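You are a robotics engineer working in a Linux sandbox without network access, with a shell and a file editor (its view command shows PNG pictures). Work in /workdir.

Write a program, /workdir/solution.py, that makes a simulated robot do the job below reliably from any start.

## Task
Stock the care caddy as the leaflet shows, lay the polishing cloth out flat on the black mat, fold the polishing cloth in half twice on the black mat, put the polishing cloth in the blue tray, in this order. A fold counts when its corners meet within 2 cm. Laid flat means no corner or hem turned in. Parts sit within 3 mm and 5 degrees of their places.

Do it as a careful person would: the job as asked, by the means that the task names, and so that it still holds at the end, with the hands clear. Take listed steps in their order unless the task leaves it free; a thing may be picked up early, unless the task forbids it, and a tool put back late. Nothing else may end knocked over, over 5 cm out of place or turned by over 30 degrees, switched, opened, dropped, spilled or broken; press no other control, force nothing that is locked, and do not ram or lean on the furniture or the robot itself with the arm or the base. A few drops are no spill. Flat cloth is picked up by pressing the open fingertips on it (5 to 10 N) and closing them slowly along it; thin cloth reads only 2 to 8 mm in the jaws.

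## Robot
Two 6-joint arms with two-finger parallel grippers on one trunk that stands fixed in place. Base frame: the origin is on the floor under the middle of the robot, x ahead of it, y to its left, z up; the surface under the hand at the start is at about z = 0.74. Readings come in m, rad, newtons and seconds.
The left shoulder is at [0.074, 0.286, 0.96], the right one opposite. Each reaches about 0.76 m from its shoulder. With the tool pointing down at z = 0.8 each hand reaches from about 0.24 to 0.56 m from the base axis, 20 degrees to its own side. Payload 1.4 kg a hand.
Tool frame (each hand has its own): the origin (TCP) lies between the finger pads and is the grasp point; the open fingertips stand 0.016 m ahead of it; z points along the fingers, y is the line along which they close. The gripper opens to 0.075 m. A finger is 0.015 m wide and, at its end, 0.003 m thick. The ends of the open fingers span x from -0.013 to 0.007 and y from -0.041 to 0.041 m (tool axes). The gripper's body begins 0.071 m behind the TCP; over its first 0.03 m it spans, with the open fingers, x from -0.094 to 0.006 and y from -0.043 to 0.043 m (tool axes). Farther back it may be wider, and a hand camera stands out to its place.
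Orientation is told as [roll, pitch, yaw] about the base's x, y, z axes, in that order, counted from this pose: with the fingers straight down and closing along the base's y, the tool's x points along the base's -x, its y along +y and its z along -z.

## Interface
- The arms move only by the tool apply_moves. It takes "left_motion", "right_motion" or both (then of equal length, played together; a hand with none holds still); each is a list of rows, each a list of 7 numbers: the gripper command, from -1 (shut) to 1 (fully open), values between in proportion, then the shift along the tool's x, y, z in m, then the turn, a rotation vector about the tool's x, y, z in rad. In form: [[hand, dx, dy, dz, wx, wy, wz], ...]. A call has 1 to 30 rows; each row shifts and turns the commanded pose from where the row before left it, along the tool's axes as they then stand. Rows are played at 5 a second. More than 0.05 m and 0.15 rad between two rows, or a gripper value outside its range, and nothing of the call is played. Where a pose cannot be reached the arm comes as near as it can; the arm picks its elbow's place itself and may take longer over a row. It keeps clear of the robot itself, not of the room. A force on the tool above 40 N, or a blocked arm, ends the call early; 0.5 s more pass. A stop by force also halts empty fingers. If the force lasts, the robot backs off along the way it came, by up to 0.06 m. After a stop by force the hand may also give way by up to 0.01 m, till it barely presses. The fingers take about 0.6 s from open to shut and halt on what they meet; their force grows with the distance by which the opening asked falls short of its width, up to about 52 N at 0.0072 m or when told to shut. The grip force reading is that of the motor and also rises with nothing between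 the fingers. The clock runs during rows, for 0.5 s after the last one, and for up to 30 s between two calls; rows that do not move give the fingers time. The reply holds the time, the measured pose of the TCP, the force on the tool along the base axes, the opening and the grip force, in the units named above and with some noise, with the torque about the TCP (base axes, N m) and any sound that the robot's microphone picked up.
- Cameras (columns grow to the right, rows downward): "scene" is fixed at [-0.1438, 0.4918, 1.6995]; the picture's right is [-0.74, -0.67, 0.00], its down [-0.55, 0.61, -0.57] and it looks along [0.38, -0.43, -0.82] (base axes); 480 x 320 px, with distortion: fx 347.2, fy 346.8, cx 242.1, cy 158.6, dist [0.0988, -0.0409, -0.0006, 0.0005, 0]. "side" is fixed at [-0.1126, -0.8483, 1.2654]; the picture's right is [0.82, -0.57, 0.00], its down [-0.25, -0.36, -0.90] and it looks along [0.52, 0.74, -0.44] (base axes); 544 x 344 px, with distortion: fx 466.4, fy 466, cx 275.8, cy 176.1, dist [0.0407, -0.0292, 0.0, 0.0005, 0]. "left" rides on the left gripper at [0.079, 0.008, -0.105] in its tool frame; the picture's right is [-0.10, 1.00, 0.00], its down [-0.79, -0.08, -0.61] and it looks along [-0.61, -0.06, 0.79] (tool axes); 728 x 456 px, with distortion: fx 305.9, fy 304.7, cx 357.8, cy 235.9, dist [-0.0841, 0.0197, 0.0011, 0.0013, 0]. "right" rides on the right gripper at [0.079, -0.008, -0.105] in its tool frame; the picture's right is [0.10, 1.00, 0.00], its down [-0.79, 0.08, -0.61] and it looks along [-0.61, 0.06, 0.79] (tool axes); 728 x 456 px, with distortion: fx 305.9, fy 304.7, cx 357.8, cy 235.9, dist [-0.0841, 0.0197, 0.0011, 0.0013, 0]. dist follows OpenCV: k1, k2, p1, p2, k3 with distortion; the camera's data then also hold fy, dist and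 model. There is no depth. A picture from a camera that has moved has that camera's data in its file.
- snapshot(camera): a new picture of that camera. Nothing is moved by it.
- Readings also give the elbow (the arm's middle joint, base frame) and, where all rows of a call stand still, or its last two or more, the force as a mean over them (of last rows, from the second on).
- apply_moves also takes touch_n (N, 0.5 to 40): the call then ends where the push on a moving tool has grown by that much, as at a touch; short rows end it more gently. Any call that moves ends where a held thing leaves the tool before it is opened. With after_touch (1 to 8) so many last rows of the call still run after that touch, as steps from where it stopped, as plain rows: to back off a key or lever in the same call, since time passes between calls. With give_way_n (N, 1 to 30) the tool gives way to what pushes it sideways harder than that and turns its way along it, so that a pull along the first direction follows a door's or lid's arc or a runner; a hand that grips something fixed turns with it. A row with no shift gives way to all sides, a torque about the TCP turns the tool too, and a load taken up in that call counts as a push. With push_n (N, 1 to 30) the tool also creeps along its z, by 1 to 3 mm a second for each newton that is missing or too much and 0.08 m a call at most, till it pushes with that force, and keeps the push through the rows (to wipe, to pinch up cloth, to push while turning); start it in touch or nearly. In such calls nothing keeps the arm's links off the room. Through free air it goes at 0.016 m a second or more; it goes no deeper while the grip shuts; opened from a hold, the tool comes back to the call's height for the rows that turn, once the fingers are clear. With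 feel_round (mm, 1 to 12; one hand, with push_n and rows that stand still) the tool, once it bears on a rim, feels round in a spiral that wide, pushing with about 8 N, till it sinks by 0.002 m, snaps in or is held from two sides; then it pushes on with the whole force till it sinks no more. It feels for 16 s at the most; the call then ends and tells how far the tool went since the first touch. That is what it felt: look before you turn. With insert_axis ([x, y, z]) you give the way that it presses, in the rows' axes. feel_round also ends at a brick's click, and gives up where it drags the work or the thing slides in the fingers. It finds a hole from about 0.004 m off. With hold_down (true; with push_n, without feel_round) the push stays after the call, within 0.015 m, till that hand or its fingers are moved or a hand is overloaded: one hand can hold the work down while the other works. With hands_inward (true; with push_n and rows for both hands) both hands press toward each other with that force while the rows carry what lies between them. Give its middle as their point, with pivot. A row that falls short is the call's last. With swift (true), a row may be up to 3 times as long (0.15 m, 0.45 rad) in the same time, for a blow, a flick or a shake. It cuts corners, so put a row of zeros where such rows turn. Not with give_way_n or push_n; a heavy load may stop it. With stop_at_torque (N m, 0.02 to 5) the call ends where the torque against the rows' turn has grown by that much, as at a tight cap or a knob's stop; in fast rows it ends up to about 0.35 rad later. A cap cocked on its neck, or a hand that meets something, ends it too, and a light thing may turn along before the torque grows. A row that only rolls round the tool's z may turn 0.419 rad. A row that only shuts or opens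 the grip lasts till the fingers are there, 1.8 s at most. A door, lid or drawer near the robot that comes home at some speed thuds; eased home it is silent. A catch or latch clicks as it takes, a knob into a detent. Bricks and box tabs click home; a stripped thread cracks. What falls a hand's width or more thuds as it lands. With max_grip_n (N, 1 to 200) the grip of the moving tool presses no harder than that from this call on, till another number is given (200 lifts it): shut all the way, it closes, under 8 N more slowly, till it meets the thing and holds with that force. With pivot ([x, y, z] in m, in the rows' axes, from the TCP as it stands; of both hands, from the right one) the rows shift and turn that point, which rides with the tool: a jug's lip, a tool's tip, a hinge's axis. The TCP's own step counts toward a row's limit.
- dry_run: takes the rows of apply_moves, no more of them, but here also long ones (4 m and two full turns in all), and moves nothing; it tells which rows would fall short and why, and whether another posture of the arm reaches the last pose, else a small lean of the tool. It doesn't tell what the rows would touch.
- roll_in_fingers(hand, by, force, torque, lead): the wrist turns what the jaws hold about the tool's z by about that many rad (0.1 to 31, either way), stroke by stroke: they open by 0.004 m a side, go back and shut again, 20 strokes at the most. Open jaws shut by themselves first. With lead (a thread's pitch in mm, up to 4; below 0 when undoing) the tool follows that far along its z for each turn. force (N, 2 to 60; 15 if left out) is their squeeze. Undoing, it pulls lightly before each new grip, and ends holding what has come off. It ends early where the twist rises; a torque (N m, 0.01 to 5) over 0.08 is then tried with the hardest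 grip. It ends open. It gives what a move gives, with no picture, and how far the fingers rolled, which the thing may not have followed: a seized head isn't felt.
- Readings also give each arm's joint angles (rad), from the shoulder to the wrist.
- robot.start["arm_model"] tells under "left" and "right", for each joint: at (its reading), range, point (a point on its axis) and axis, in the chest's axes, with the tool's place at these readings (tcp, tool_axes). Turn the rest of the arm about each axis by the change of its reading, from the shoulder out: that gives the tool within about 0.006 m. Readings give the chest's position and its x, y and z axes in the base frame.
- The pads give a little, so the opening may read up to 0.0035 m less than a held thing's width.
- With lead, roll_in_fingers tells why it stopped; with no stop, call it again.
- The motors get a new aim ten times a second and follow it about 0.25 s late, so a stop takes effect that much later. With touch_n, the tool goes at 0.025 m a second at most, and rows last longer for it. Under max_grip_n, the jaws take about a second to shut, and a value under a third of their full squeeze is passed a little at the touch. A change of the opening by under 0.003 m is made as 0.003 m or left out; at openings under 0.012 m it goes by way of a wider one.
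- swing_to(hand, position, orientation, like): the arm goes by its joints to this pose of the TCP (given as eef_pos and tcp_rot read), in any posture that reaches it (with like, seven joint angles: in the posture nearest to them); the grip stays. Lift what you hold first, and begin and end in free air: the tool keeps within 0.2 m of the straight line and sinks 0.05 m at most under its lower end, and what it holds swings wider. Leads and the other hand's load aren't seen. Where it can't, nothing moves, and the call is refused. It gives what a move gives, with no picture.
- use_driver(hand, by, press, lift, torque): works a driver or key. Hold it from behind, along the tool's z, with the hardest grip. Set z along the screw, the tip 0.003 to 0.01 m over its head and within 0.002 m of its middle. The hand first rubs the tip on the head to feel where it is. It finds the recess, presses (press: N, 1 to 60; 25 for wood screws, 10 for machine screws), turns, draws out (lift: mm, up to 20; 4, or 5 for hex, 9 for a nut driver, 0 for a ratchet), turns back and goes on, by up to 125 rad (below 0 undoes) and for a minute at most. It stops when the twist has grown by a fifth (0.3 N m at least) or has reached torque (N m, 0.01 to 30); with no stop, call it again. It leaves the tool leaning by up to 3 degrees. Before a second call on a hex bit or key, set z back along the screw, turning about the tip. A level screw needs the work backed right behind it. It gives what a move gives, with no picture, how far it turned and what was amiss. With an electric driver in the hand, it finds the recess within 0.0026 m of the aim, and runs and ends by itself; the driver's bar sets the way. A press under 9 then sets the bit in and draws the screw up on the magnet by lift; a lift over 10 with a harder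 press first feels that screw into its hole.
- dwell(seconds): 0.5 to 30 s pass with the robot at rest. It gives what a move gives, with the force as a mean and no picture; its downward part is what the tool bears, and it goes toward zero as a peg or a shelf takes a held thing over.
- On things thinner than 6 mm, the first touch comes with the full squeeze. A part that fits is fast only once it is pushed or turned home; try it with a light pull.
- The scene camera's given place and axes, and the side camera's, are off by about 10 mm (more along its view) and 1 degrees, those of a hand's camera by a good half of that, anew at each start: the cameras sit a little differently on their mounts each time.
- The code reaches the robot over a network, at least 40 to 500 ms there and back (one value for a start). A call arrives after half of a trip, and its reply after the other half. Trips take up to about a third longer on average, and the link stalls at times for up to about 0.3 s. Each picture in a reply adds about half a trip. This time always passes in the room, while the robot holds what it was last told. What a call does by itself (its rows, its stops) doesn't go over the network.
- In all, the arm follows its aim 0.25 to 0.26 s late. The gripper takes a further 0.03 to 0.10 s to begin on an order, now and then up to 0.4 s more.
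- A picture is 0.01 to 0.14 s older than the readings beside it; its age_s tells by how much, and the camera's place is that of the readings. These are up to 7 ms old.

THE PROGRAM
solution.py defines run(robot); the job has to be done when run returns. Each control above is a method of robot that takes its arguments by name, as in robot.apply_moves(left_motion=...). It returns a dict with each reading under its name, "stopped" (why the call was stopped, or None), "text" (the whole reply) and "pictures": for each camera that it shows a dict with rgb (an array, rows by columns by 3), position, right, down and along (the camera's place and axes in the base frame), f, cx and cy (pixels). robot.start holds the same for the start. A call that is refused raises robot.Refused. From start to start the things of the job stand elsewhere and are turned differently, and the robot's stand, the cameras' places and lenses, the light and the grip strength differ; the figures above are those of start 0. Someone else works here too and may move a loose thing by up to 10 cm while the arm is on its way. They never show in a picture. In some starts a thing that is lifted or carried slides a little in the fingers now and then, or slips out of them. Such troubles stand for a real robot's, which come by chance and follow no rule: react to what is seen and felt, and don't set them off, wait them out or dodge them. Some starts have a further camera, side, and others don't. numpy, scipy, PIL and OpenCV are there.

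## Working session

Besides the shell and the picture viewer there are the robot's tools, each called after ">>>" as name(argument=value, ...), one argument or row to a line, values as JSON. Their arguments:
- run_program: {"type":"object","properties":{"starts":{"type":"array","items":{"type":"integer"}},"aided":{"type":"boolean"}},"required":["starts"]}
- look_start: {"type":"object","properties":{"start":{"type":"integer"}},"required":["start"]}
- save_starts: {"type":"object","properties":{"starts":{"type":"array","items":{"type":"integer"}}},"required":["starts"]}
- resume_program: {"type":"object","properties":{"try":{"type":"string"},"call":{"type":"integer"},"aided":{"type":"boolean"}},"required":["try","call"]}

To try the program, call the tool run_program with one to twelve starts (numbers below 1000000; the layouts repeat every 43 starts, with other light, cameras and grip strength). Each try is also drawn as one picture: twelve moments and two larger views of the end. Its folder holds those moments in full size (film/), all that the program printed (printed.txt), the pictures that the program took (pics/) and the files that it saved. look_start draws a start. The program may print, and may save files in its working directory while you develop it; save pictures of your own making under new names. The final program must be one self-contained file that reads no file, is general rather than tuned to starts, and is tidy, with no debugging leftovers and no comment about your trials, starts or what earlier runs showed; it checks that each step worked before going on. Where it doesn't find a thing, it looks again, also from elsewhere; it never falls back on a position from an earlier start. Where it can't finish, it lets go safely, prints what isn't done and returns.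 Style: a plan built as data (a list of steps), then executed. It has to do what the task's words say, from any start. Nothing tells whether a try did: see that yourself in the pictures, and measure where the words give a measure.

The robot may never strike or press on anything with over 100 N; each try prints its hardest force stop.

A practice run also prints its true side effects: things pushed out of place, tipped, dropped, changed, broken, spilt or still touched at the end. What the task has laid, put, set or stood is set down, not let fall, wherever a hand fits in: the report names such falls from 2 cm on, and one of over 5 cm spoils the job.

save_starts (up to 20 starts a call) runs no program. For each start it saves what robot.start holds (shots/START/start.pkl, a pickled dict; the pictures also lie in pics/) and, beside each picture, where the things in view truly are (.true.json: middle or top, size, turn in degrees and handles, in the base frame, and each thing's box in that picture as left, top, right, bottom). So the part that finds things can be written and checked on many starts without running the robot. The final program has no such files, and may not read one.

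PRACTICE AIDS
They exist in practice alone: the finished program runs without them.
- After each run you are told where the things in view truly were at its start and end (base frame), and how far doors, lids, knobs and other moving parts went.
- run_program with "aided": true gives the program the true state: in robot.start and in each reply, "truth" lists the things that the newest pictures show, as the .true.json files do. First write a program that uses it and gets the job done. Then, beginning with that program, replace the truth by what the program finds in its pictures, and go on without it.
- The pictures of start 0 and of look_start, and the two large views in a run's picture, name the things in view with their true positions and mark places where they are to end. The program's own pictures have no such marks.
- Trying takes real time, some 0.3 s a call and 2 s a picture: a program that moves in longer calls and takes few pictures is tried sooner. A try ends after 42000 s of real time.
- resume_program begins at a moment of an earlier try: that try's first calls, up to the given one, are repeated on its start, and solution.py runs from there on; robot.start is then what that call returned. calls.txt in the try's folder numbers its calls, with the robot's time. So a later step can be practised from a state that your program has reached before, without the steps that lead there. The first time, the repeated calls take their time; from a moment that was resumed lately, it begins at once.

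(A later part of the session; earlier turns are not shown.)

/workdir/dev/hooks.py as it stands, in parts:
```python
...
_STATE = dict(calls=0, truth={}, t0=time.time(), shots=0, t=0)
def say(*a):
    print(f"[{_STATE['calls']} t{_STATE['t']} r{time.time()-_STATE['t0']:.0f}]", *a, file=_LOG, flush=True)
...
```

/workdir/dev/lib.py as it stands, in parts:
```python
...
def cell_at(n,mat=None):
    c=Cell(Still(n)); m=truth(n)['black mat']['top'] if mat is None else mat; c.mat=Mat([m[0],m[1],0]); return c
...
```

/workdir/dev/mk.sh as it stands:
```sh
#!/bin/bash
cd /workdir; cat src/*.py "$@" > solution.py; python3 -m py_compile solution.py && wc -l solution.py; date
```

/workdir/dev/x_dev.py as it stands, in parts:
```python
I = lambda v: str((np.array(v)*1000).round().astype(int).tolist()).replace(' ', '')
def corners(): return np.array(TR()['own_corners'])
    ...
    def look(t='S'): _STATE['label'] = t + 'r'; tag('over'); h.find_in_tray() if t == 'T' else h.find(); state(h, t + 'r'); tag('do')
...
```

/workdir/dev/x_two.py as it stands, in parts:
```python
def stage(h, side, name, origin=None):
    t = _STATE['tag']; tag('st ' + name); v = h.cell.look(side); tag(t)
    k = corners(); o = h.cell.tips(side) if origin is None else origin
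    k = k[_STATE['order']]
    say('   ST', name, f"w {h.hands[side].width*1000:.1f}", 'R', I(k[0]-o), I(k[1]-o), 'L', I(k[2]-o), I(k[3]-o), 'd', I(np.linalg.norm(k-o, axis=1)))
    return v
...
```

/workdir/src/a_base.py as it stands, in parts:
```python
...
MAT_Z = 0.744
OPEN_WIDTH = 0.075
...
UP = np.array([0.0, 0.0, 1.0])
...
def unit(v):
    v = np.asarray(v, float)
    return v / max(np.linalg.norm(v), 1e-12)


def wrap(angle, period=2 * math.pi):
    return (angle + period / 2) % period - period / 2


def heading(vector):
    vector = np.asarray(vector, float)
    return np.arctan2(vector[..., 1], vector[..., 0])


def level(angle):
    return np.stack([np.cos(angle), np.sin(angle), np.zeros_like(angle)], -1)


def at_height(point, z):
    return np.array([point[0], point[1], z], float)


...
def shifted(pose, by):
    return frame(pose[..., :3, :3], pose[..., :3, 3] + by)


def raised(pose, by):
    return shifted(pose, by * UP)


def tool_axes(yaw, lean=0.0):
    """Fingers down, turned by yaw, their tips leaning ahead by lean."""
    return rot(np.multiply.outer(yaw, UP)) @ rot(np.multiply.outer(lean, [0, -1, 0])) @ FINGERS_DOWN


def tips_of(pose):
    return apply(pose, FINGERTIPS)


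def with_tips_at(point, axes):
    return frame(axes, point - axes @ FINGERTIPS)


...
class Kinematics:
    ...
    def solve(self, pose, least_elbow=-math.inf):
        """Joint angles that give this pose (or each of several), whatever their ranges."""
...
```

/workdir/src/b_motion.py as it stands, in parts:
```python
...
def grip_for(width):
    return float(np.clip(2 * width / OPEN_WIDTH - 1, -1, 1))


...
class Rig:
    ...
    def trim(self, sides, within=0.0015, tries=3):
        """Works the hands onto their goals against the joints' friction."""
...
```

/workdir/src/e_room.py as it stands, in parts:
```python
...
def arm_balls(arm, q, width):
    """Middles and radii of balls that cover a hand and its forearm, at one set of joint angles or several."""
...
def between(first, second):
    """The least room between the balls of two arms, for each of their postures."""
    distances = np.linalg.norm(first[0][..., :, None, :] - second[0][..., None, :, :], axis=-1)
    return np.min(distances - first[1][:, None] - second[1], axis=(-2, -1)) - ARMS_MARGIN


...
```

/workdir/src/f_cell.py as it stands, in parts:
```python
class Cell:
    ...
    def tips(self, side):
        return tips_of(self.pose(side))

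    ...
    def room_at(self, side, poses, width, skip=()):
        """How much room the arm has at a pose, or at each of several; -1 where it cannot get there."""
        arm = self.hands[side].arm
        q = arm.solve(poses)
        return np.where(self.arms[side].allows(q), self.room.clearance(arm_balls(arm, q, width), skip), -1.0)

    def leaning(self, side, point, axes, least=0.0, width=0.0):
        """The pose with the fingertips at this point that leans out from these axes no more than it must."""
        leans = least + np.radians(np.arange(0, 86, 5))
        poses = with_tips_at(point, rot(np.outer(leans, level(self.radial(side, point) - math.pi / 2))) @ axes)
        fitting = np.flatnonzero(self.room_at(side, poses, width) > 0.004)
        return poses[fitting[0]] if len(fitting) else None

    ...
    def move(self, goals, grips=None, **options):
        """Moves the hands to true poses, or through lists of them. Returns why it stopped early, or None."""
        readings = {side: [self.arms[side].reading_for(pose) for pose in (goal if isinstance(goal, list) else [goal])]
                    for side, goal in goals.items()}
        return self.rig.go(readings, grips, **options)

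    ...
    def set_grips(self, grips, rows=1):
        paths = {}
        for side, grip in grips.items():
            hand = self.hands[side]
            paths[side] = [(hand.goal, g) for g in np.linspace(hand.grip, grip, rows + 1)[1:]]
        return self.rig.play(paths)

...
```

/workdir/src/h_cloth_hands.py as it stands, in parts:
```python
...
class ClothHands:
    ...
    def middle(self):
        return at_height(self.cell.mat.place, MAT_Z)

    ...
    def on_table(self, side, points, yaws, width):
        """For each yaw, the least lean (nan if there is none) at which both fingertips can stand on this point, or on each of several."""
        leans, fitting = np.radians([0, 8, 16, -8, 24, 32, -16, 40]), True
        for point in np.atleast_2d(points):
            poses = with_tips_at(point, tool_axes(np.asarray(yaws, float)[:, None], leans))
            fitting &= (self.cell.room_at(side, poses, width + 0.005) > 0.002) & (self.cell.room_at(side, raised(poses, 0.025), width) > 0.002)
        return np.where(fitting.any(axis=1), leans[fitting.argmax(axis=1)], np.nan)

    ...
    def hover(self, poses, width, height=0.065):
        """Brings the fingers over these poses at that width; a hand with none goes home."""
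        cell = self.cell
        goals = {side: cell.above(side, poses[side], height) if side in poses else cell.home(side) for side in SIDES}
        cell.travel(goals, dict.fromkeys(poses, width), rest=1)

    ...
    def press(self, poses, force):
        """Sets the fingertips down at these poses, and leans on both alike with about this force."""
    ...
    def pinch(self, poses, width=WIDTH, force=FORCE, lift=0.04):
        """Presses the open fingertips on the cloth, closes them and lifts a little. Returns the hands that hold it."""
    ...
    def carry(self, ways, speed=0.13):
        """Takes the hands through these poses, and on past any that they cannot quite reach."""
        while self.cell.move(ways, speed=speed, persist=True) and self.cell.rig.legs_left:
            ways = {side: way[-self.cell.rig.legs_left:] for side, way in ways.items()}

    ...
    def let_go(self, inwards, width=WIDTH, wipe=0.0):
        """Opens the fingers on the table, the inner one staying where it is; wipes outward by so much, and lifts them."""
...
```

```bash
cd /workdir; cat src/g_cloth_sight.py src/e_room.py; cat dev/t_two2.py
```

```text
class Tip:
    """A pointed place on the cloth's outline, the way into the cloth from it, and the chance that it is a corner."""

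    def __init__(self, point, inward, index, chance=1.0):
        self.point, self.inward, self.index, self.chance = point, inward, index, chance


class Footprint:
    """The cloth as seen from above, put together from pictures."""

    def __init__(self, views, centre, half, z, things=(), step=0.001, walls=()):
        self.grid, self.step = level_grid([*centre[:2], 0], (half, half), step, z), step
        lowest = np.full(self.grid.shape[:2], np.inf, np.float32)
        for view in views:
            pixels = view.project(self.grid)
            hidden = np.any([view.hidden] + [view.covered_by(thing.corners(), 4) for thing in things], axis=0)
            seen = sample((~hidden).astype(np.float32), pixels) > 0.99
            lowest = np.where(seen, np.minimum(lowest, sample(view.cached(clothiness), pixels)), lowest)
        for wall in walls:
            lowest[wall.distance(self.grid) < 0] = 0
        self.known = np.isfinite(lowest)
        mask = cv2.morphologyEx((self.known & (lowest > 1)).astype(np.uint8), cv2.MORPH_OPEN, None)
        count, labels, stats, _ = cv2.connectedComponentsWithStats(mask)
        self.area, self.middle, self.outline, self.free = 0.0, np.array(centre), np.zeros((0, 3)), np.zeros(0, bool)
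        if count > 1:
            self.mask = ndimage.binary_fill_holes(labels == 1 + np.argmax(stats[1:, cv2.CC_STAT_AREA]))
            self.area = self.mask.sum() * step ** 2
            self.middle = self.grid[self.mask].mean(axis=0)
            self.trace()

    def trace(self):
        """The outline, anticlockwise at even steps, and which of its points are truly the cloth's edge."""
        contour = max(cv2.findContours(self.mask.astype(np.uint8), cv2.RETR_EXTERNAL, cv2.CHAIN_APPROX_NONE)[0], key=len)[:, 0]
        free = ndimage.binary_erosion(self.known, iterations=3)[contour[:, 1], contour[:, 0]]
        points = ndimage.gaussian_filter1d(self.grid[contour[:, 1], contour[:, 0]], 1.0, axis=0, mode="wrap")
        if np.cross(points - self.middle, np.roll(points, -1, axis=0) - self.middle)[:, 2].sum() < 0:
            points, free = points[::-1], free[::-1]
        run = np.r_[0, np.cumsum(np.linalg.norm(np.diff(points, axis=0, append=points[:1]), axis=1))]
        at = np.arange(0, run[-1], self.step)
        self.outline = np.column_stack([np.interp(at, run, np.r_[column, column[0]]) for column in points.T])
        self.free = np.interp(at, run, np.r_[free, free[0]]) > 0.99

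    def at(self, index):
        return self.outline[index % len(self.outline)]

    def straight_run(self, index, way, tolerance=0.004):
        """For how many steps the outline runs straight on from a point."""
        best = 0
        for length in range(20, min(320, len(self.outline) // 2), 5):
            piece = self.at(index + way * np.arange(3, length))
            if np.ptp(piece @ np.cross(UP, unit(piece[-1] - piece[0]))) > tolerance + 0.02 * length * self.step:
                break
            best = length
        return best

    def tips(self, span=22, widest=2.3):
        if len(self.outline) < 6 * span:
            return []
        back, ahead = (np.roll(self.outline, k, axis=0) - self.outline for k in (span, -span))
        angles = np.arctan2(np.cross(ahead, back)[:, 2], np.sum(ahead * back, axis=1)) % (2 * math.pi)
        sharpest = angles == ndimage.minimum_filter1d(angles, 2 * span + 1, mode="wrap")
        clear = ndimage.minimum_filter1d(self.free, span + 1, mode="wrap")
        found = []
        for i in np.flatnonzero(sharpest & clear & (angles < widest)):
            inward = unit(unit(back[i]) + unit(ahead[i]))
            index = i - 8 + np.argmin(self.at(i + np.arange(-8, 9)) @ inward)
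            around = self.mask[np.linalg.norm(self.grid - self.at(index), axis=2) < 0.05].mean()
            odds = math.exp(3.8 - 15.5 * around - 2.6 * max(angles[i] - 1.7, 0) + 34 * self.area)
            found.append(Tip(self.at(index), inward, index, odds / (1 + odds)))
        return found

    def hem_chance(self, first, second):
        """The chance that two tips are the ends of one hem."""
        length, count = apart(first.point, second.point), len(self.outline)
        run = abs(wrap(first.index - second.index, count)) * self.step
        beside = (self.outline - first.point) @ np.cross(UP, unit(second.point - first.point))
        odds = 4 * first.chance * second.chance * math.exp(
            -18 * min(beside.max(), -beside.min()) - 40 * max(run - 0.3, 0) - 10 * max(0.26 - length, 0) - 89 * max(length - 0.285, 0))
        return odds / (1 + odds)

    def corner(self, near, inward):
        """Where the two hems that run toward a place would meet, or None if they are not both in view."""
        offsets, meeting = self.outline[self.free] - near, np.array(near)
        hems = [rot(turn * UP) @ inward for turn in (math.pi / 4, -math.pi / 4)]
        for along, across in (hems, hems[::-1]):
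            on_hem = (np.abs(offsets @ along - 0.065) < 0.03) & (np.abs(offsets @ across) < 0.03)
            if on_hem.sum() < 12:
                return None
            meeting += np.median(offsets[on_hem] @ across) * across
        return meeting

    def bluntness(self, near, inward, depth=0.01):
        """How much seems cut off the square corner near a place."""
        offsets = self.grid[self.mask] - near
        within = offsets[np.linalg.norm(offsets, axis=1) < 0.06] @ inward
        return np.sum(within < within.min() + depth) * self.step ** 2 / (2 * depth) - depth / 2 if len(within) else 0.06

    def outermost(self, near, outward, within=0.045):
        """The point of the cloth's edge near a place that lies farthest in a direction, or None if it is not in view."""
        close = np.flatnonzero(np.linalg.norm((self.outline - near)[:, :2], axis=1) < within)
        index = close[np.argmax(self.outline[close] @ outward)] if len(close) else None
        return self.outline[index] if index is not None and self.free[index] and apart(self.outline[index], near) < within - 0.003 else None


class Quad:
    """The four straight sides that best fit a footprint; its corners go anticlockwise from the near right one."""

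    def __init__(self, footprint):
        outline = footprint.outline
        box = cv2.boxPoints(cv2.minAreaRect((outline[:, :2] * 1000).astype(np.float32))) / 1000
        box = np.column_stack([box, outline[:4, 2]])
        box = box[np.argsort(heading(box - box.mean(axis=0)))]
        lines, self.dent = [], 0.0
        for start, end, last in zip(box, np.roll(box, -1, axis=0), np.roll(box, 1, axis=0)):
            along, across = [(outline - start) @ way / (way @ way) for way in (end - start, last - start)]
            on_side = (np.abs(along - 0.5) < 0.36) & (across < 0.5)
            slope, offset = np.polyfit(along[on_side], across[on_side], 1) if on_side.sum() > 10 else (0, 0)
            lines.append(np.cross(*[at_height(start + s * (end - start) + (offset + slope * s) * (last - start), 1) for s in (0, 1)]))
            self.dent = max(self.dent, np.max((across - offset - slope * along)[on_side], initial=0) * apart(start, last))
        meetings = np.cross(lines, np.roll(lines, 1, axis=0))
        self.corners = np.array([at_height(point / point[2], box[0, 2]) for point in meetings])
        self.middle = self.corners.mean(axis=0)
        edges = np.roll(self.corners, -1, axis=0) - self.corners
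        self.sides = np.linalg.norm(edges, axis=1)
        self.inwards = np.array([unit(unit(after) - unit(before)) for after, before in zip(edges, np.roll(edges, 1, axis=0))])
        self.missing = np.array([np.min((outline - corner) @ inward) for corner, inward in zip(self.corners, self.inwards)])
        self.blunt = np.array([footprint.bluntness(corner, inward) for corner, inward in zip(self.corners, self.inwards)])
        self.yaw = heading(edges[0] - edges[2] + np.cross(edges[1] - edges[3], UP))
        self.size = np.array([self.sides[::2].mean(), self.sides[1::2].mean()])
        self.box = np.array([apart(*box[:2]), apart(*box[1:3])])
        self.fill = footprint.area / self.box.prod()


def clothiness(rgb):
    """Over 1 where the picture shows the yellow cloth."""
    yellow = yellowness(rgb)
    logs = log_colours(rgb)
    tint = np.median(np.append(yellow[(np.abs(yellow) < 0.25) & (np.abs(greenness(rgb)) < 0.1)], 0.0))
    glare = np.clip((np.exp(logs[..., :2].min(axis=2)) - 215) / 30, 0, 1)
    needed = 0.30 - 0.24 * glare
    return (np.minimum((yellow - tint) / needed, 3) * (logs[..., 0] > logs[..., 1] - 0.1)).astype(np.float32)


# Balls (x, y, z, radius; tool axes) that cover a finger from its inner face outward, and the rest of the hand.
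FINGER_BALLS = np.array([[x, y, z, radius] for xs, y, z, radius in [
    ((0.004, -0.002), 0.0, 0.013, 0.003), ((0.003, -0.005, -0.012), 0.001, 0.0, 0.004),
    ((0.002, -0.010, -0.022), 0.003, -0.013, 0.005), ((-0.001, -0.017, -0.033), 0.008, -0.03, 0.008),
    ((-0.004, -0.026, -0.046), 0.012, -0.052, 0.012)] for x in xs])
HAND_BALLS = np.array([[x, y, -0.083, 0.021] for x in (-0.012, -0.044, -0.076) for y in (-0.03, 0.0, 0.03)] + [
    [-0.044, 0.0, -0.11, 0.042], [-0.044, 0.0, -0.166, 0.045], [-0.044, 0.0, -0.216, 0.05],
    [0.03, 0.0, -0.135, 0.022], [0.085, 0.0, -0.115, 0.026]])
FINGER_BALL_COUNT = 2 * len(FINGER_BALLS)
ARMS_MARGIN = 0.025
TRUNK_X, TRUNK_Z = 0.163, 0.86


def arm_balls(arm, q, width):
    """Middles and radii of balls that cover a hand and its forearm, at one set of joint angles or several."""
    fingers = [FINGER_BALLS * [1, sign, 1, 1] + [0, sign * width / 2, 0, 0] for sign in (-1, 1)]
    balls = np.vstack(fingers + [HAND_BALLS])
    tool, points, _ = arm.chain(q)
    elbow, wrist = points[..., 2:3, :], points[..., 3:4, :]
    forearm = elbow + np.linspace(0, 1, 5)[:, None] * (wrist - elbow)
    return np.concatenate([apply(tool, balls[:, :3]), forearm], -2), np.r_[balls[:, 3], 0.06, 0.042, 0.042, 0.042, 0.04]


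def between(first, second):
    """The least room between the balls of two arms, for each of their postures."""
    distances = np.linalg.norm(first[0][..., :, None, :] - second[0][..., None, :, :], axis=-1)
    return np.min(distances - first[1][:, None] - second[1], axis=(-2, -1)) - ARMS_MARGIN


def beyond(offsets):
    """Distance from a solid, given how far a point lies outside each of its faces."""
    return np.linalg.norm(np.maximum(offsets, 0), axis=-1) + np.minimum(offsets.max(axis=-1), 0)


class Block:
    def __init__(self, pose, half):
        self.pose, self.half = pose, np.array(half, float)

    def distance(self, points):
        return beyond(np.abs(apply(inverse(self.pose), points)) - self.half)

    def corners(self):
        return apply(self.pose, self.half * [[x, y, z] for x in (-1, 1) for y in (-1, 1) for z in (-1, 1)])


class Rim(Block):
    """The four walls of a tray."""

    def distance(self, points):
        inner = np.abs(apply(inverse(self.pose), points))[..., :2] - self.half[:2] + 0.008
        return np.maximum(super().distance(points), -inner.max(axis=-1))


class Post:
    """A cylinder that stands on this pose."""

    def __init__(self, pose, radius, height):
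        self.pose, self.radius, self.height = pose, radius, height

    def distance(self, points):
        x, y, z = np.moveaxis(apply(inverse(self.pose), points), -1, 0)
        return beyond(np.stack([np.hypot(x, y) - self.radius, np.abs(z - self.height / 2) - self.height / 2], -1))

    def corners(self):
        return apply(self.pose, np.vstack([z * UP + self.radius * circle(10) for z in (0.0, self.height)]))


class Room:
    """What the arms must keep clear of; slack is how far they may come into the margin round the robot's own body."""

    BODY = {"robot": Block(standing([TRUNK_X - 0.2, 0.0, TRUNK_Z - 0.2]), (0.208, 0.43, 0.208)),
            "left shoulder": Post(standing([0.06, 0.3, 0.72]), 0.06, 0.3), "right shoulder": Post(standing([0.06, -0.3, 0.72]), 0.06, 0.3)}

    def __init__(self):
        self.things, self.slack = dict(self.BODY), 0.0

    def distance(self, points, skip=()):
        return np.min([thing.distance(points) + self.slack * (name in self.BODY)
                       for name, thing in self.things.items() if name not in skip], axis=0)

    def clearance(self, balls, skip=()):
        middles, radii = balls
        height = middles[..., 2] - MAT_Z
        height[..., :FINGER_BALL_COUNT] += 0.025
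        return np.min(np.minimum(height, self.distance(middles, skip)) - radii, axis=-1)
from lib import *
c=cell_at(0); L,R=c.hands['left'],c.hands['right']
def best(x,y,z,phi,D=0.107):
    """left hand far (A), right hand near (B)"""
    pb=np.array([x,y,MAT_Z+z])-D/2*level(phi); pa=pb+D*level(phi)
    leans=np.radians([20,25,30,35,40]); P=with_tips_at(pb,tool_axes(np.full(len(leans),phi),leans))
    ok=c.room_at('right',P,0.03)>0.002
    if not ok.any(): return None
    B=arm_balls(R.arm,R.arm.solve(P[ok]),0.03); res=[]
    for yaw in np.radians(np.arange(-150,100,15))+phi%math.radians(15):
        for least in (0,0.2,0.4):
            q=c.leaning('left',pa,tool_axes(yaw,least),width=0.004)
            if q is None: continue
            d=between(arm_balls(L.arm,L.arm.solve(q),0.004),B)
            if d.max()>0.006: res.append((abs(wrap(yaw-phi,math.pi)),math.degrees(yaw),math.degrees(leans[ok][np.argmax(d>0.006)])))
    return min(res)[1:] if res else None
for phi in (0,25,45):
    print('phi',phi,' y=',[-.12,-.06,0,.06,.12,.18],'A yaw/B lean at z=0 | z=.14')
    for x in (0.32,0.36,0.40,0.44,0.48):
        print(x,' | '.join(' '.join('   -   ' if (b:=best(x,y,z,math.radians(phi))) is None else f"{b[0]:4.0f}/{b[1]:.0f}" for y in (-.12,-.06,0,.06,.12,.18)) for z in (0,0.14)),flush=True)
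```

```bash
cd /workdir; cat > dev/t_two3.py <<'E'
from lib import *
c=cell_at(0); L,R=c.hands['left'],c.hands['right']
def best(x,y,z,phi,D=0.107):
    pb=np.array([x,y,MAT_Z+z])-D/2*level(phi); pa=pb+D*level(phi)
    res=[]
    for dy in (0,0.25,-0.25):
      leans=np.radians([20,25,30,35,40,45,50]); P=with_tips_at(pb,tool_axes(np.full(len(leans),phi+dy),leans))
      ok=c.room_at('right',P,0.03)>0.002
      if not ok.any(): continue
      B=arm_balls(R.arm,R.arm.solve(P[ok]),0.03)
      for yaw in phi+np.radians(np.arange(-180,100,15)):
        for least in (0,0.2,0.4):
            q=c.leaning('left',pa,tool_axes(yaw,least),width=0.004)
            if q is None: continue
            d=between(arm_balls(L.arm,L.arm.solve(q),0.004),B)
            if d.max()>0.010: res.append((abs(wrap(yaw-phi,math.pi))+2*abs(dy),math.degrees(yaw-phi),math.degrees(leans[ok][np.argmax(d>0.010)]),'' if dy==0 else '+' if dy>0 else '-'))
    return min(res)[1:] if res else None
ys=(-.2,-.14,-.08,-.02,.04,.10,.16,.22)
for phi in (0,20,40):
    print('phi',phi,' y=',ys,'A twist/B lean at z=0 | z=.14')
    for x in (0.36,0.40,0.44,0.48):
        print(x,' | '.join(' '.join('    -   ' if (b:=best(x,y,z,math.radians(phi))) is None else f"{b[0]:4.0f}/{b[1]:.0f}{b[2]:1s}" for y in ys) for z in (0,0.14)),flush=True)
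E
time ./py dev/t_two3.py; sed -n 1,170p src/a_base.py
```

```text
phi 0  y= (-0.2, -0.14, -0.08, -0.02, 0.04, 0.1, 0.16, 0.22) A twist/B lean at z=0 | z=.14
0.36     -        -        -        -        -        -        -        -    |  -45/45   -45/50  -150/50+ -150/50  -135/45  -135/45    60/45   -45/50+
0.4  -45/45+  -45/45+   60/45-   75/35   -75/35   -75/35   -75/35    60/45+ |  -30/50   -45/50   -60/40    60/45  -135/50  -135/50    60/50   -45/50+
0.44  -30/45+  -60/45   -60/40    60/45  -135/45    60/40    60/40    60/45+ |  -30/50+  -30/50+  -60/50    60/50    60/45   -60/45   -60/50   -45/50+
0.48     -        -     -75/45   -60/40    60/45    60/40    60/40    60/45+ |     -        -     -75/50   -60/45    60/50   -45/50+  -45/50+     -   
phi 20  y= (-0.2, -0.14, -0.08, -0.02, 0.04, 0.1, 0.16, 0.22) A twist/B lean at z=0 | z=.14
0.36     -        -        -        -        -        -        -        -    | -180/50  -180/50  -165/50  -165/45  -150/45  -150/45  -135/45  -135/45 
0.4  -30/45  -165/45+ -165/45  -165/45  -150/45  -150/45  -135/45  -135/45  | -180/50  -165/50  -165/50  -165/50  -150/45  -150/45  -135/45  -135/45 
0.44  -30/40  -165/45+ -165/45+ -135/45  -150/45  -150/45  -135/45  -135/45  | -180/20  -165/50  -165/50  -150/50  -150/50  -150/50  -135/45  -135/45 
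0.48  -30/40   -30/45   -45/45   -60/40    60/45  -150/45  -135/45  -135/45  | -150/50   -30/40  -165/50+  -45/50  -150/50+ -135/50  -135/50  -135/50 
phi 40  y= (-0.2, -0.14, -0.08, -0.02, 0.04, 0.1, 0.16, 0.22) A twist/B lean at z=0 | z=.14
0.36 -180/40  -180/40  -180/40  -180/40  -180/40  -165/45  -165/45  -150/45  | -180/40  -180/40  -180/40  -180/40  -180/40  -165/45  -165/45  -150/45 
0.4 -180/40  -180/45  -180/40  -180/40  -180/40  -165/45  -150/45  -150/45  | -180/40  -180/45  -180/45  -180/45  -180/45  -165/45  -150/45  -150/45 
0.44 -180/45  -180/45  -180/45  -180/40  -165/45  -165/45  -150/45  -150/45  | -180/45  -180/45  -180/45  -180/45  -165/45  -165/45  -150/45  -150/45 
0.48 -180/45  -180/45  -180/45  -180/45  -165/45  -165/45  -150/45  -150/45  | -180/45  -180/45  -180/45  -180/45  -165/50  -165/50  -150/50  -150/50 
import contextlib
import dataclasses
import itertools
import math
import re
from functools import partial
from typing import Callable

import cv2
import numpy as np
from scipy import ndimage, signal
from scipy.spatial.transform import Rotation

SIDES = ("left", "right")
TABLE_Z = 0.740
MAT_Z = 0.744
OPEN_WIDTH = 0.075
FINGERTIPS = np.array([0.002, 0.0, 0.016])
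FINGERS_DOWN = np.diag([-1.0, 1.0, -1.0])
UP = np.array([0.0, 0.0, 1.0])


def other_side(side):
    return SIDES[1 - SIDES.index(side)]


def rot(vector):
    vector = np.array(vector, float)
    return Rotation.from_rotvec(vector.reshape(-1, 3)).as_matrix().reshape(vector.shape + (3,))


def rotvec(matrix):
    return Rotation.from_matrix(matrix).as_rotvec()


def unit(v):
    v = np.asarray(v, float)
    return v / max(np.linalg.norm(v), 1e-12)


def wrap(angle, period=2 * math.pi):
    return (angle + period / 2) % period - period / 2


def heading(vector):
    vector = np.asarray(vector, float)
    return np.arctan2(vector[..., 1], vector[..., 0])


def level(angle):
    return np.stack([np.cos(angle), np.sin(angle), np.zeros_like(angle)], -1)


def at_height(point, z):
    return np.array([point[0], point[1], z], float)


def apart(a, b):
    """Level distance between two points."""
    return math.hypot(a[0] - b[0], a[1] - b[1])


def frame(axes, origin):
    pose = np.zeros(np.broadcast_shapes(np.shape(axes)[:-2], np.shape(origin)[:-1]) + (4, 4))
    pose[..., :3, :3], pose[..., :3, 3], pose[..., 3, 3] = axes, origin, 1.0
    return pose


def standing(point):
    return frame(np.eye(3), point)


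def inverse(pose):
    return frame(pose[:3, :3].T, -pose[:3, :3].T @ pose[:3, 3])


def apply(pose, points):
    """Points given in a pose's own axes, in the axes that the pose (or each of several) is given in."""
    points = np.asarray(points, float)
    origin = pose[..., :3, 3] if points.ndim == 1 or pose.ndim == 2 else pose[..., None, :3, 3]
    return points @ np.swapaxes(pose[..., :3, :3], -1, -2) + origin


def nudge(six):
    return frame(rot(six[3:]), six[:3])


def shifted(pose, by):
    return frame(pose[..., :3, :3], pose[..., :3, 3] + by)


def raised(pose, by):
    return shifted(pose, by * UP)


def tool_axes(yaw, lean=0.0):
    """Fingers down, turned by yaw, their tips leaning ahead by lean."""
    return rot(np.multiply.outer(yaw, UP)) @ rot(np.multiply.outer(lean, [0, -1, 0])) @ FINGERS_DOWN


def tips_of(pose):
    return apply(pose, FINGERTIPS)


def with_tips_at(point, axes):
    return frame(axes, point - axes @ FINGERTIPS)


def blend(a, b, share):
    turn = rot(np.multiply.outer(share, rotvec(a[:3, :3].T @ b[:3, :3])))
    return frame(a[:3, :3] @ turn, a[:3, 3] + np.multiply.outer(share, b[:3, 3] - a[:3, 3]))


class Kinematics:
    """One arm's joints (yaw, three pitches, yaw, roll), from the robot's own description of it."""

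    JOINTS = [0, 1, 3, 4, 5, 6]

    def __init__(self, start, side):
        model = start["arm_model"][side]
        chest = np.array(start["chest position"], float)
        self.range = np.array(model["range"])[self.JOINTS]
        self.range[2, 0] = 0.5
        self.points = np.array(model["point"])[self.JOINTS] + chest
        self.axes = np.array([unit(a) for a in np.array(model["axis"])[self.JOINTS]])
        self.tool = frame(Rotation.from_matrix(np.array(model["tool_axes"]).T).as_matrix(), model["tcp"] + chest)
        self.first = self.tool
        self.tool, self.points, self.axes = self.chain(-np.array(model["at"])[self.JOINTS])
        self.base = self.points[0]
        self.wrist = apply(inverse(self.tool), [self.points[3, 0], self.base[1], self.points[4, 2]])

    def chain(self, q):
        """Tool pose, and each joint's point and axis, at joint angles q."""
        turns = rot(self.axes * np.asarray(q)[..., None])
        turn, shift, points, axes = np.broadcast_to(np.eye(3), turns[..., 0, :, :].shape), 0.0, [], []
        for i in range(6):
            points.append(turn @ self.points[i] + shift)
            axes.append(turn @ self.axes[i])
            turn = turn @ turns[..., i, :, :]
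            shift = points[i] - turn @ self.points[i]
        return frame(turn, shift) @ self.tool, np.stack(points, -2), np.stack(axes, -2)

    def forward(self, q):
        return self.chain(q)[0]

    def solve(self, pose, least_elbow=-math.inf):
        """Joint angles that give this pose (or each of several), whatever their ranges."""
        shoulder, elbow, pitch, turn = (self.points[1:5] - self.base)[:, [0, 2]]
        wrist = apply(pose, self.wrist) - self.base
        yaw, sign = heading(wrist), self.axes[4, 0]
        rest = rot(np.multiply.outer(-yaw, UP)) @ pose[..., :3, :3] @ self.tool[:3, :3].T
        tilt = np.arctan2(sign * rest[..., 0, 1], sign * rest[..., 2, 1])
        roll = np.arctan2(sign * rest[..., 1, 0], -sign * rest[..., 1, 2])
        upper, fore, link = elbow[1] - shoulder[1], np.linalg.norm(pitch - elbow), turn[1] - pitch[1]
        out = np.hypot(wrist[..., 0], wrist[..., 1]) - shoulder[0] - link * np.sin(tilt)
        up = wrist[..., 2] - shoulder[1] - link * np.cos(tilt)
        fold = np.arccos(np.clip((out ** 2 + up ** 2 - upper ** 2 - fore ** 2) / (2 * upper * fore), -1, 1))
        fold = np.maximum(fold, least_elbow + math.atan2(*(pitch - elbow)))
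        first = np.arctan2(out, up) - np.arctan2(fore * np.sin(fold), upper + fore * np.cos(fold))
        second = fold - math.atan2(*(pitch - elbow))
        return np.stack([yaw * self.axes[0, 2], first, second, wrap(tilt - first - second),
                         np.arccos(np.clip(rest[..., 1, 1], -1, 1)), roll], -1)

    def allows(self, q, margin=0.0):
        return np.all((q > self.range[:, 0] + margin) & (q < self.range[:, 1] - margin), axis=-1)

    def nearest(self, pose):
        """The pose itself, or the one at which the joints come to their ends."""
        low, high = self.range.T + [[0.012], [-0.012]]
        return pose if self.allows(self.solve(pose), 0.012) else self.forward(np.clip(self.solve(pose, low[2]), low, high))
real	0m34.880s
user	0m34.508s
sys	0m0.417s
```

```bash
cd /workdir; for r in 078 079 080 081 082; do echo == $r; grep -E "ST |STATE" runs/${r}_*/log.txt | cut -c1-200; done; cat dev/st.py
```

```text
== 078
[105 t163.8 r5] STATE Fr open 0.5 area 0.0425 sides [146,290,146,291] fill 0.973 dent 4 yaw -2 box [150,292] mat 1 MEET {21:1,30:17}
[119 t185.2 r99]    ST pre w 4.8 R [-96,-136,-13] [-97,-136,-15] L [-91,142,3] [-97,146,-11] d [167,168,168,175]
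[121 t186.8 r109]    ST drag w 4.8 R [-118,-116,-17] [-119,-115,-19] L [-114,122,-1] [-122,125,-16] d [166,166,167,175]
[125 t191.0 r123]    ST ridge w 49.8 R [-119,-115,5] [-120,-115,4] L [-115,123,23] [-123,126,7] d [165,166,170,176]
[138 t213.4 r259]    ST tent w 3.4 R [-53,-109,-21] [-54,-108,-22] L [-62,94,-6] [-69,96,-17] d [123,123,113,119]
[140 t216.5 r277]    ST hang w 3.4 R [-35,-10,-125] [-36,-6,-125] L [-41,50,-98] [-60,29,-102] d [130,130,118,122]
[145 t224.1 r317]    ST end w 45.0 R [9,-21,3] [7,-19,-1] L [-9,26,-2] [-6,12,0] d [22,20,28,14]
== 079
[171 t279.1 r5] STATE Fr open 0.5 area 0.0421 sides [144,292,144,289] fill 0.983 dent 1 yaw -3 box [146,293] mat 1 MEET {10:7,32:5}
[185 t298.1 r72]    ST pre w 3.1 R [-98,-121,-10] [-95,-119,-13] L [-83,154,-18] [-87,148,-18] d [157,153,176,172]
[187 t299.7 r82]    ST drag w 3.1 R [-125,-99,-7] [-122,-97,-12] L [-106,138,-16] [-110,131,-16] d [160,157,175,172]
[191 t304.2 r97]    ST ridge w 50.2 R [-129,-96,11] [-127,-94,5] L [-108,140,2] [-111,132,2] d [161,158,177,172]
[201 t320.3 r188]    ST tent w 8.2 R [-80,-70,-17] [-77,-69,-21] L [-46,134,-25] [-50,123,-25] d [107,105,144,135]
[203 t323.1 r203]    ST hang w 7.9 R [-41,-10,-110] [-1,-10,-137] L [35,100,-139] [-25,22,-134] d [118,137,175,138]
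[208 t331.0 r244]    ST end w 44.6 R [-55,10,11] [26,-69,-1] L [41,48,-5] [-14,12,-4] d [56,74,63,18]
== 080
[105 t163.9 r5] STATE Fr open 0.5 area 0.0425 sides [146,290,146,290] fill 0.972 dent 4 yaw -2 box [150,293] mat 1 MEET {21:1,30:17}
[119 t181.1 r81]    ST drag w 3.0 R [-141,-113,-18] [-142,-113,-19] L [-112,119,-2] [-118,122,-16] d [181,182,163,170]
[126 t188.4 r123]    ST walk w 31.6 R [-77,-125,1] [-77,-124,-1] L [-47,124,17] [-54,128,1] d [147,146,134,139]
[130 t192.1 r152]    ST tent w 7.9 R [-68,-123,-19] [-71,-123,-20] L [-47,121,-3] [-52,124,-16] d [142,143,130,136]
[132 t195.9 r174]    ST hang w 7.9 R [-42,-24,-142] [-30,4,-149] L [-24,36,-129] [-48,23,-127] d [150,152,136,138]
[137 t204.5 r223]    ST end w 44.9 R [2,-20,5] [16,-6,-3] L [-2,22,-3] [-15,4,2] d [21,17,22,16]
== 081
[171 t279.0 r6] STATE Fr open 0.5 area 0.0421 sides [144,292,144,289] fill 0.984 dent 1 yaw -3 box [146,293] mat 1 MEET {10:7,32:5}
[186 t302.5 r132]    ST drag w 7.7 R [-130,-111,-9] [-125,-109,-12] L [-83,147,-18] [-89,143,-18] d [171,166,169,169]
[192 t309.4 r167]    ST walk w 32.4 R [-74,-122,0] [-70,-120,-3] L [-24,154,-8] [-29,149,-8] d [143,139,156,152]
[196 t317.4 r207]    ST tent w 4.1 R [-71,-119,-20] [-67,-116,-23] L [-35,144,-28] [-40,140,-28] d [140,136,151,148]
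[198 t320.8 r227]    ST hang w 4.1 R [-44,-22,-143] [-31,-16,-149] L [-29,6,-152] [-37,7,-143] d [151,153,155,148]
[203 t329.3 r274]    ST end w 44.9 R [-9,2,7] [1,-4,5] L [8,-7,-4] [0,8,-7] d [11,6,11,11]
== 082
[105 t163.8 r5] STATE Fr open 0.5 area 0.0425 sides [146,290,146,291] fill 0.973 dent 4 yaw -2 box [150,292] mat 1 MEET {21:1,30:17}
[120 t182.0 r83]    ST drag w 6.7 R [-138,-118,-17] [-139,-118,-19] L [-108,122,-1] [-114,125,-15] d [183,184,163,170]
[127 t189.1 r121]    ST walk w 32.3 R [-45,-130,-1] [-46,-129,-2] L [-24,122,16] [-32,126,0] d [138,137,126,130]
[135 t197.9 r166]    ST walk w 32.4 R [-79,-130,1] [-81,-132,-1] L [-60,118,18] [-68,122,1] d [152,154,134,140]
[139 t206.8 r225]    ST tent w 3.3 R [-74,-110,-21] [-75,-121,-22] L [-59,102,-3] [-65,105,-18] d [134,144,118,125]
[141 t210.7 r250]    ST hang w 3.3 R [-44,-18,-128] [-38,8,-150] L [-47,27,-118] [-62,-2,-120] d [136,155,130,135]
[146 t219.0 r297]    ST end w 45.1 R [-8,-8,0] [3,-25,0] L [19,18,0] [-15,14,1] d [11,25,27,21]
"""st.py run_start ... : stage views and the last top view, one row a run"""
from lib import *
ims=[];labs=[];C=0
for r in sys.argv[1:]:
    vs=sorted(views(f'runs/{r}',''),key=lambda v:int(v.name.split('_')[0])); n=len(ims)
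    for v in vs:
        if str(v.tag).startswith('st') and v.tag[3:] not in os.environ.get('X','').split():
            ims.append(marked(v)[::-1,::-1][:,136:592].copy()); labs.append(f"{r[:3]} {v.tag}")
    g=[v for v in vs if str(v.tag).startswith('over')]; g=[v for v in g if v.tag==g[-1].tag][-2:]
    ims.append(drawtop(g,g[-1].truth['polishing cloth']['centre'],float(os.environ.get('H',0.13)),tips=False)); labs.append(r); C=max(C,len(ims)-n)
show(ims,int(os.environ.get('C',C)),int(os.environ.get('W',240)),labs)
```

```bash
cd /workdir; cat >> dev/x_two.py <<'E'
def true_line(h):
    k = corners(); left = k[:, 1] > h.quad.middle[1]
    r, l = k[~left].mean(0), k[left].mean(0)
    for group, name in ((k[~left], 'r'), (k[left], 'l')):
        if np.ptp(group[:, 2]) > 0.012:
            if name == 'r': r = group[np.argmin(group[:, 2])]
            else: l = group[np.argmin(group[:, 2])]
    return at_height((r + l) / 2, MAT_Z), unit(np.cross(l - r, UP) * [1, 1, 0])
def ROLL(H, back=50, far=100): return [(-back*0.6, H*0.7), (-back, H), (20, H+5), (far, H), (far+25, H*0.6), (far+45, 25), (far+62, 14), (far+68, 8)]
def f7(h, path, s1=22, W1=55, F1=6.0, up1=20, drag=40, W2=32, stop=76, rise=4, looks=(2, 4)):
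    cell, quad = h.cell, h.quad
    k = corners(); _STATE['order'] = np.lexsort((-k[:, 2], k[:, 1] > quad.middle[1]))
    side = 'left'; edge, ahead = true_line(h); left = np.cross(UP, ahead)
    first = edge + (quad.size[0] - s1/1000 - 0.003) * ahead
    lean = h.on_table(side, [first, first + drag/1000*ahead], [heading(ahead)], OPEN_WIDTH)[0]
    pose = with_tips_at(first, tool_axes(heading(ahead), lean))
    h.hover({side: pose}, W1/1000)
    h.press({side: pose}, F1); floor = cell.tips(side)[2] - MAT_Z; say('   floor', I(floor), 'lean', lean, 'off', I((cell.tips(side) - first) @ left))
    press, h.press = h.press, lambda *a: None
    h.pinch({side: pose}, W1/1000, F1, up1/1000); del h.press
    end = shifted(pose, drag/1000*ahead)
    cell.move({side: raised(end, up1/1000)}, speed=0.08, persist=True); stage(h, side, 'drag')
    cell.move({side: raised(end, floor + 0.008)}, speed=0.08, persist=True)
    cell.set_grips({side: grip_for(W2/1000)}, 3)
    end = shifted(pose, (drag + s1 - stop)/1000*ahead)
    cell.move({side: [raised(end, floor + 0.008), raised(end, floor + rise/1000)]}, speed=0.08, rest=1); cell.rig.trim([side]); stage(h, side, 'walk')
    cell.set_grips({side: -1.0}, 5)
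    poses = [cell.leaning(side, tips_of(end) + dy/1000*left + z/1000*UP, tool_axes(heading(ahead))) for dy, z in [(0, 30)] + path]
    for a, b in zip((0,) + tuple(n+1 for n in looks), tuple(n+1 for n in looks) + (None,)):
        h.carry({side: poses[a:b]})
        if b: stage(h, side, f'at{b-1}')
    h.let_go({side: -left}, wipe=0.025); stage(h, side, 'end', corners().mean(0)); gaps()
def gaps():
    k = corners(); say('   GAPS xy', I(np.linalg.norm((k[:, None]-k[None])[..., :2], axis=2).max()), '3d', I(np.linalg.norm(k[:, None]-k[None], axis=2).max()))
E
cat >> dev/resume.txt <<'E'
086 055_start10 102 look('F');f7(h,ROLL(100));look('G')
087 055_start31 168 look('F');f7(h,ROLL(100));look('G')
E
dev/mk.sh dev/hooks.py dev/x_dev.py dev/x_two.py
```

```text
2998 solution.py
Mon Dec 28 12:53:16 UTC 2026
```

>>> resume_program(
  try="055_start10",
  call=102,
  aided=true,
)

```text
start 10: the program ran to its end; ended at 214 s after 37 calls; force stops 0; side effects: none; picture: runs/086_start10/film.png
truly, at the start (base frame, m): floor oil bottle middle [0.415, -0.574, 0.79], turned 154.0 degrees; beeswax jar middle [0.33, -0.544, 0.76], turned 46.0 degrees; felt buffer middle [0.315, -0.364, 0.764], turned -82.0 degrees; light stain pot middle [0.391, -0.47, 0.763], turned 41.0 degrees; dark stain pot middle [0.294, -0.432, 0.763], turned -51.0 degrees; polishing cloth middle [0.607, 0.242, 0.761], its own corners [[0.564, 0.253, 0.741], [0.574, 0.16, 0.741], [0.548, 0.187, 0.785], [0.707, 0.316, 0.741]], 24% lying open; black mat top [0.453, -0.12, 0.744], turned -90.0 degrees; tray top [0.402, 0.21, 0.744], turned -79.0 degrees; blue tray middle [0.402, 0.21, 0.75], turned -79.0 degrees; yellow lead middle [0.331, -0.76, 0.743]; yellow plug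 middle [0.43, -0.73, 0.747], turned -90.0 degrees; care caddy middle [0.523, -0.445, 0.753], turned -90.0 degrees; yellow plug middle [0.43, -0.79, 0.747], turned -90.0 degrees
truly, at the end (base frame, m): floor oil bottle middle [0.415, -0.574, 0.79], turned 154.0 degrees; beeswax jar middle [0.33, -0.544, 0.76], turned 46.0 degrees; felt buffer middle [0.315, -0.364, 0.764], turned -82.0 degrees; light stain pot middle [0.391, -0.47, 0.763], turned 41.0 degrees; dark stain pot middle [0.294, -0.432, 0.763], turned -51.0 degrees; polishing cloth middle [0.43, 0.043, 0.755], its own corners [[0.429, 0.068, 0.745], [0.405, -0.069, 0.748], [0.406, -0.067, 0.749], [0.431, 0.086, 0.742]], 27% lying open; black mat top [0.453, -0.12, 0.744], turned -90.0 degrees; tray top [0.395, 0.233, 0.744], turned -77.0 degrees; blue tray middle [0.395, 0.233, 0.75], turned -77.0 degrees; care caddy middle [0.523, -0.445, 0.753], turned -90.0 degrees
```

>>> resume_program(
  try="055_start31",
  call=168,
  aided=true,
)

```text
start 31: the program ran to its end; ended at 325 s after 34 calls; force stops 0; side effects: none; picture: runs/087_start31/film.png
truly, at the start (base frame, m): floor oil bottle middle [0.402, -0.193, 0.79], turned 108.0 degrees; beeswax jar middle [0.538, -0.387, 0.76], turned -135.0 degrees; felt buffer middle [0.457, -0.274, 0.764], turned -87.0 degrees; light stain pot middle [0.346, -0.372, 0.763], turned 152.0 degrees; dark stain pot middle [0.325, -0.162, 0.763], turned -75.0 degrees; polishing cloth middle [0.611, 0.411, 0.758], its own corners [[0.573, 0.403, 0.741], [0.624, 0.319, 0.741], [0.551, 0.38, 0.741], [0.675, 0.527, 0.744]], 23% lying open; black mat top [0.503, 0.08, 0.744], turned -90.0 degrees; tray top [0.447, 0.4, 0.744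], turned -96.0 degrees; yellow lead middle [0.381, -0.56, 0.743]; yellow plug middle [0.48, -0.53, 0.747], turned -90.0 degrees; yellow plug middle [0.48, -0.59, 0.747], turned -90.0 degrees; blue tray middle [0.447, 0.4, 0.75], turned -96.0 degrees; red plug middle [0.48, -0.674, 0.747], turned -90.0 degrees; gypsum cube middle [0.573, -0.598, 0.775], turned -90.0 degrees; care caddy middle [0.573, -0.245, 0.753], turned -90.0 degrees; cement cube middle [0.573, -0.676, 0.775], turned -90.0 degrees
truly, at the end (base frame, m): floor oil bottle middle [0.402, -0.193, 0.79], turned 108.0 degrees; beeswax jar middle [0.538, -0.387, 0.76], turned -135.0 degrees; felt buffer middle [0.457, -0.274, 0.764], turned -87.0 degrees; light stain pot middle [0.346, -0.372, 0.763], turned 152.0 degrees; dark stain pot middle [0.325, -0.162, 0.763], turned -75.0 degrees; polishing cloth middle [0.485, 0.191, 0.752], its own corners [[0.453, 0.167, 0.746], [0.456, 0.19, 0.745], [0.408, 0.116, 0.751], [0.41, 0.119, 0.748]], 27% lying open; black mat top [0.503, 0.08, 0.744], turned -90.0 degrees; tray top [0.447, 0.406, 0.744], turned -95.0 degrees; blue tray middle [0.447, 0.406, 0.75], turned -95.0 degrees; care caddy middle [0.573, -0.245, 0.753], turned -90.0 degrees; leaflet middle [0.792, -0.157, 0.873], turned -99.0 degrees
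```

```bash
cd /workdir; for r in 086 087; do echo == $r; grep -vE "note|END" runs/${r}_*/log.txt | cut -c1-200; done; W=300 ./py dev/st.py 086_start10 087_start31
```

```text
== 086
[105 t163.9 r5] STATE Fr open 0.5 area 0.0425 sides [146,290,146,291] fill 0.972 dent 4 yaw -2 box [150,293] mat 1 MEET {21:1,30:17}
[113 t176.2 r60]    floor 9 lean 0.5585053606381855 off -6
[117 t181.6 r98]    ST drag w 2.5 R [-118,-129,-12] [-119,-129,-14] L [-115,120,-2] [-118,124,-10] d [175,176,166,172]
[124 t193.6 r168]    ST walk w 31.6 R [-79,-144,-6] [-80,-144,-9] L [-89,140,3] [-91,143,-4] d [164,165,166,169]
[127 t198.4 r193]    ST at2 w 2.7 R [-74,-90,-100] [-75,-90,-102] L [-49,98,-99] [-48,100,-103] d [154,155,148,152]
[129 t200.6 r206]    ST at4 w 2.7 R [-75,-107,-89] [-77,-106,-91] L [-1,52,-93] [-9,43,-93] d [158,159,106,103]
[134 t206.6 r250]    ST end w 44.9 R [-12,-72,3] [-13,-74,2] L [13,81,-4] [11,64,-1] d [73,75,83,64]
[134 t206.6 r250]    GAPS xy 157 3d 157
[139 t213.9 r261] STATE Gr open 0.27 area 0.0210 sides [147,150,117,169] fill 0.868 dent 8 yaw 23 box [143,169] mat 0 MEET {21:2,30:18}
== 087
[171 t279.2 r5] STATE Fr open 0.5 area 0.0421 sides [144,292,144,289] fill 0.983 dent 1 yaw -3 box [146,293] mat 1 MEET {10:7,32:5}
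[178 t290.0 r35]    floor 6 lean 0.2792526803190927 off 1
[182 t295.1 r66]    ST drag w 3.1 R [-126,-117,-10] [-122,-115,-12] L [-103,133,-18] [-106,127,-18] d [172,168,169,167]
[189 t302.8 r101]    ST walk w 32.4 R [-71,-131,2] [-67,-128,-1] L [-48,144,-6] [-52,138,-6] d [149,144,152,148]
[192 t312.1 r144]    ST at2 w 6.2 R [-71,-67,-96] [-67,-64,-98] L [-39,73,-97] [-44,59,-97] d [137,135,128,122]
[194 t314.5 r156]    ST at4 w 6.5 R [-89,-72,-90] [-86,-69,-90] L [-32,0,-92] [-37,9,-92] d [145,142,97,100]
[199 t320.8 r188]    ST end w 45.4 R [-24,-32,3] [-22,-29,0] L [21,19,-2] [24,42,-3] d [40,36,29,49]
[199 t320.8 r188]    GAPS xy 88 3d 88
[202 t324.3 r193] STATE Gr open 0.27 area 0.0214 sides [162,150,134,144] fill 0.861 dent 16 yaw -2 box [162,154] mat 1 MEET {10:23,20:68,21:88,30:64,31:84,32:4}
```

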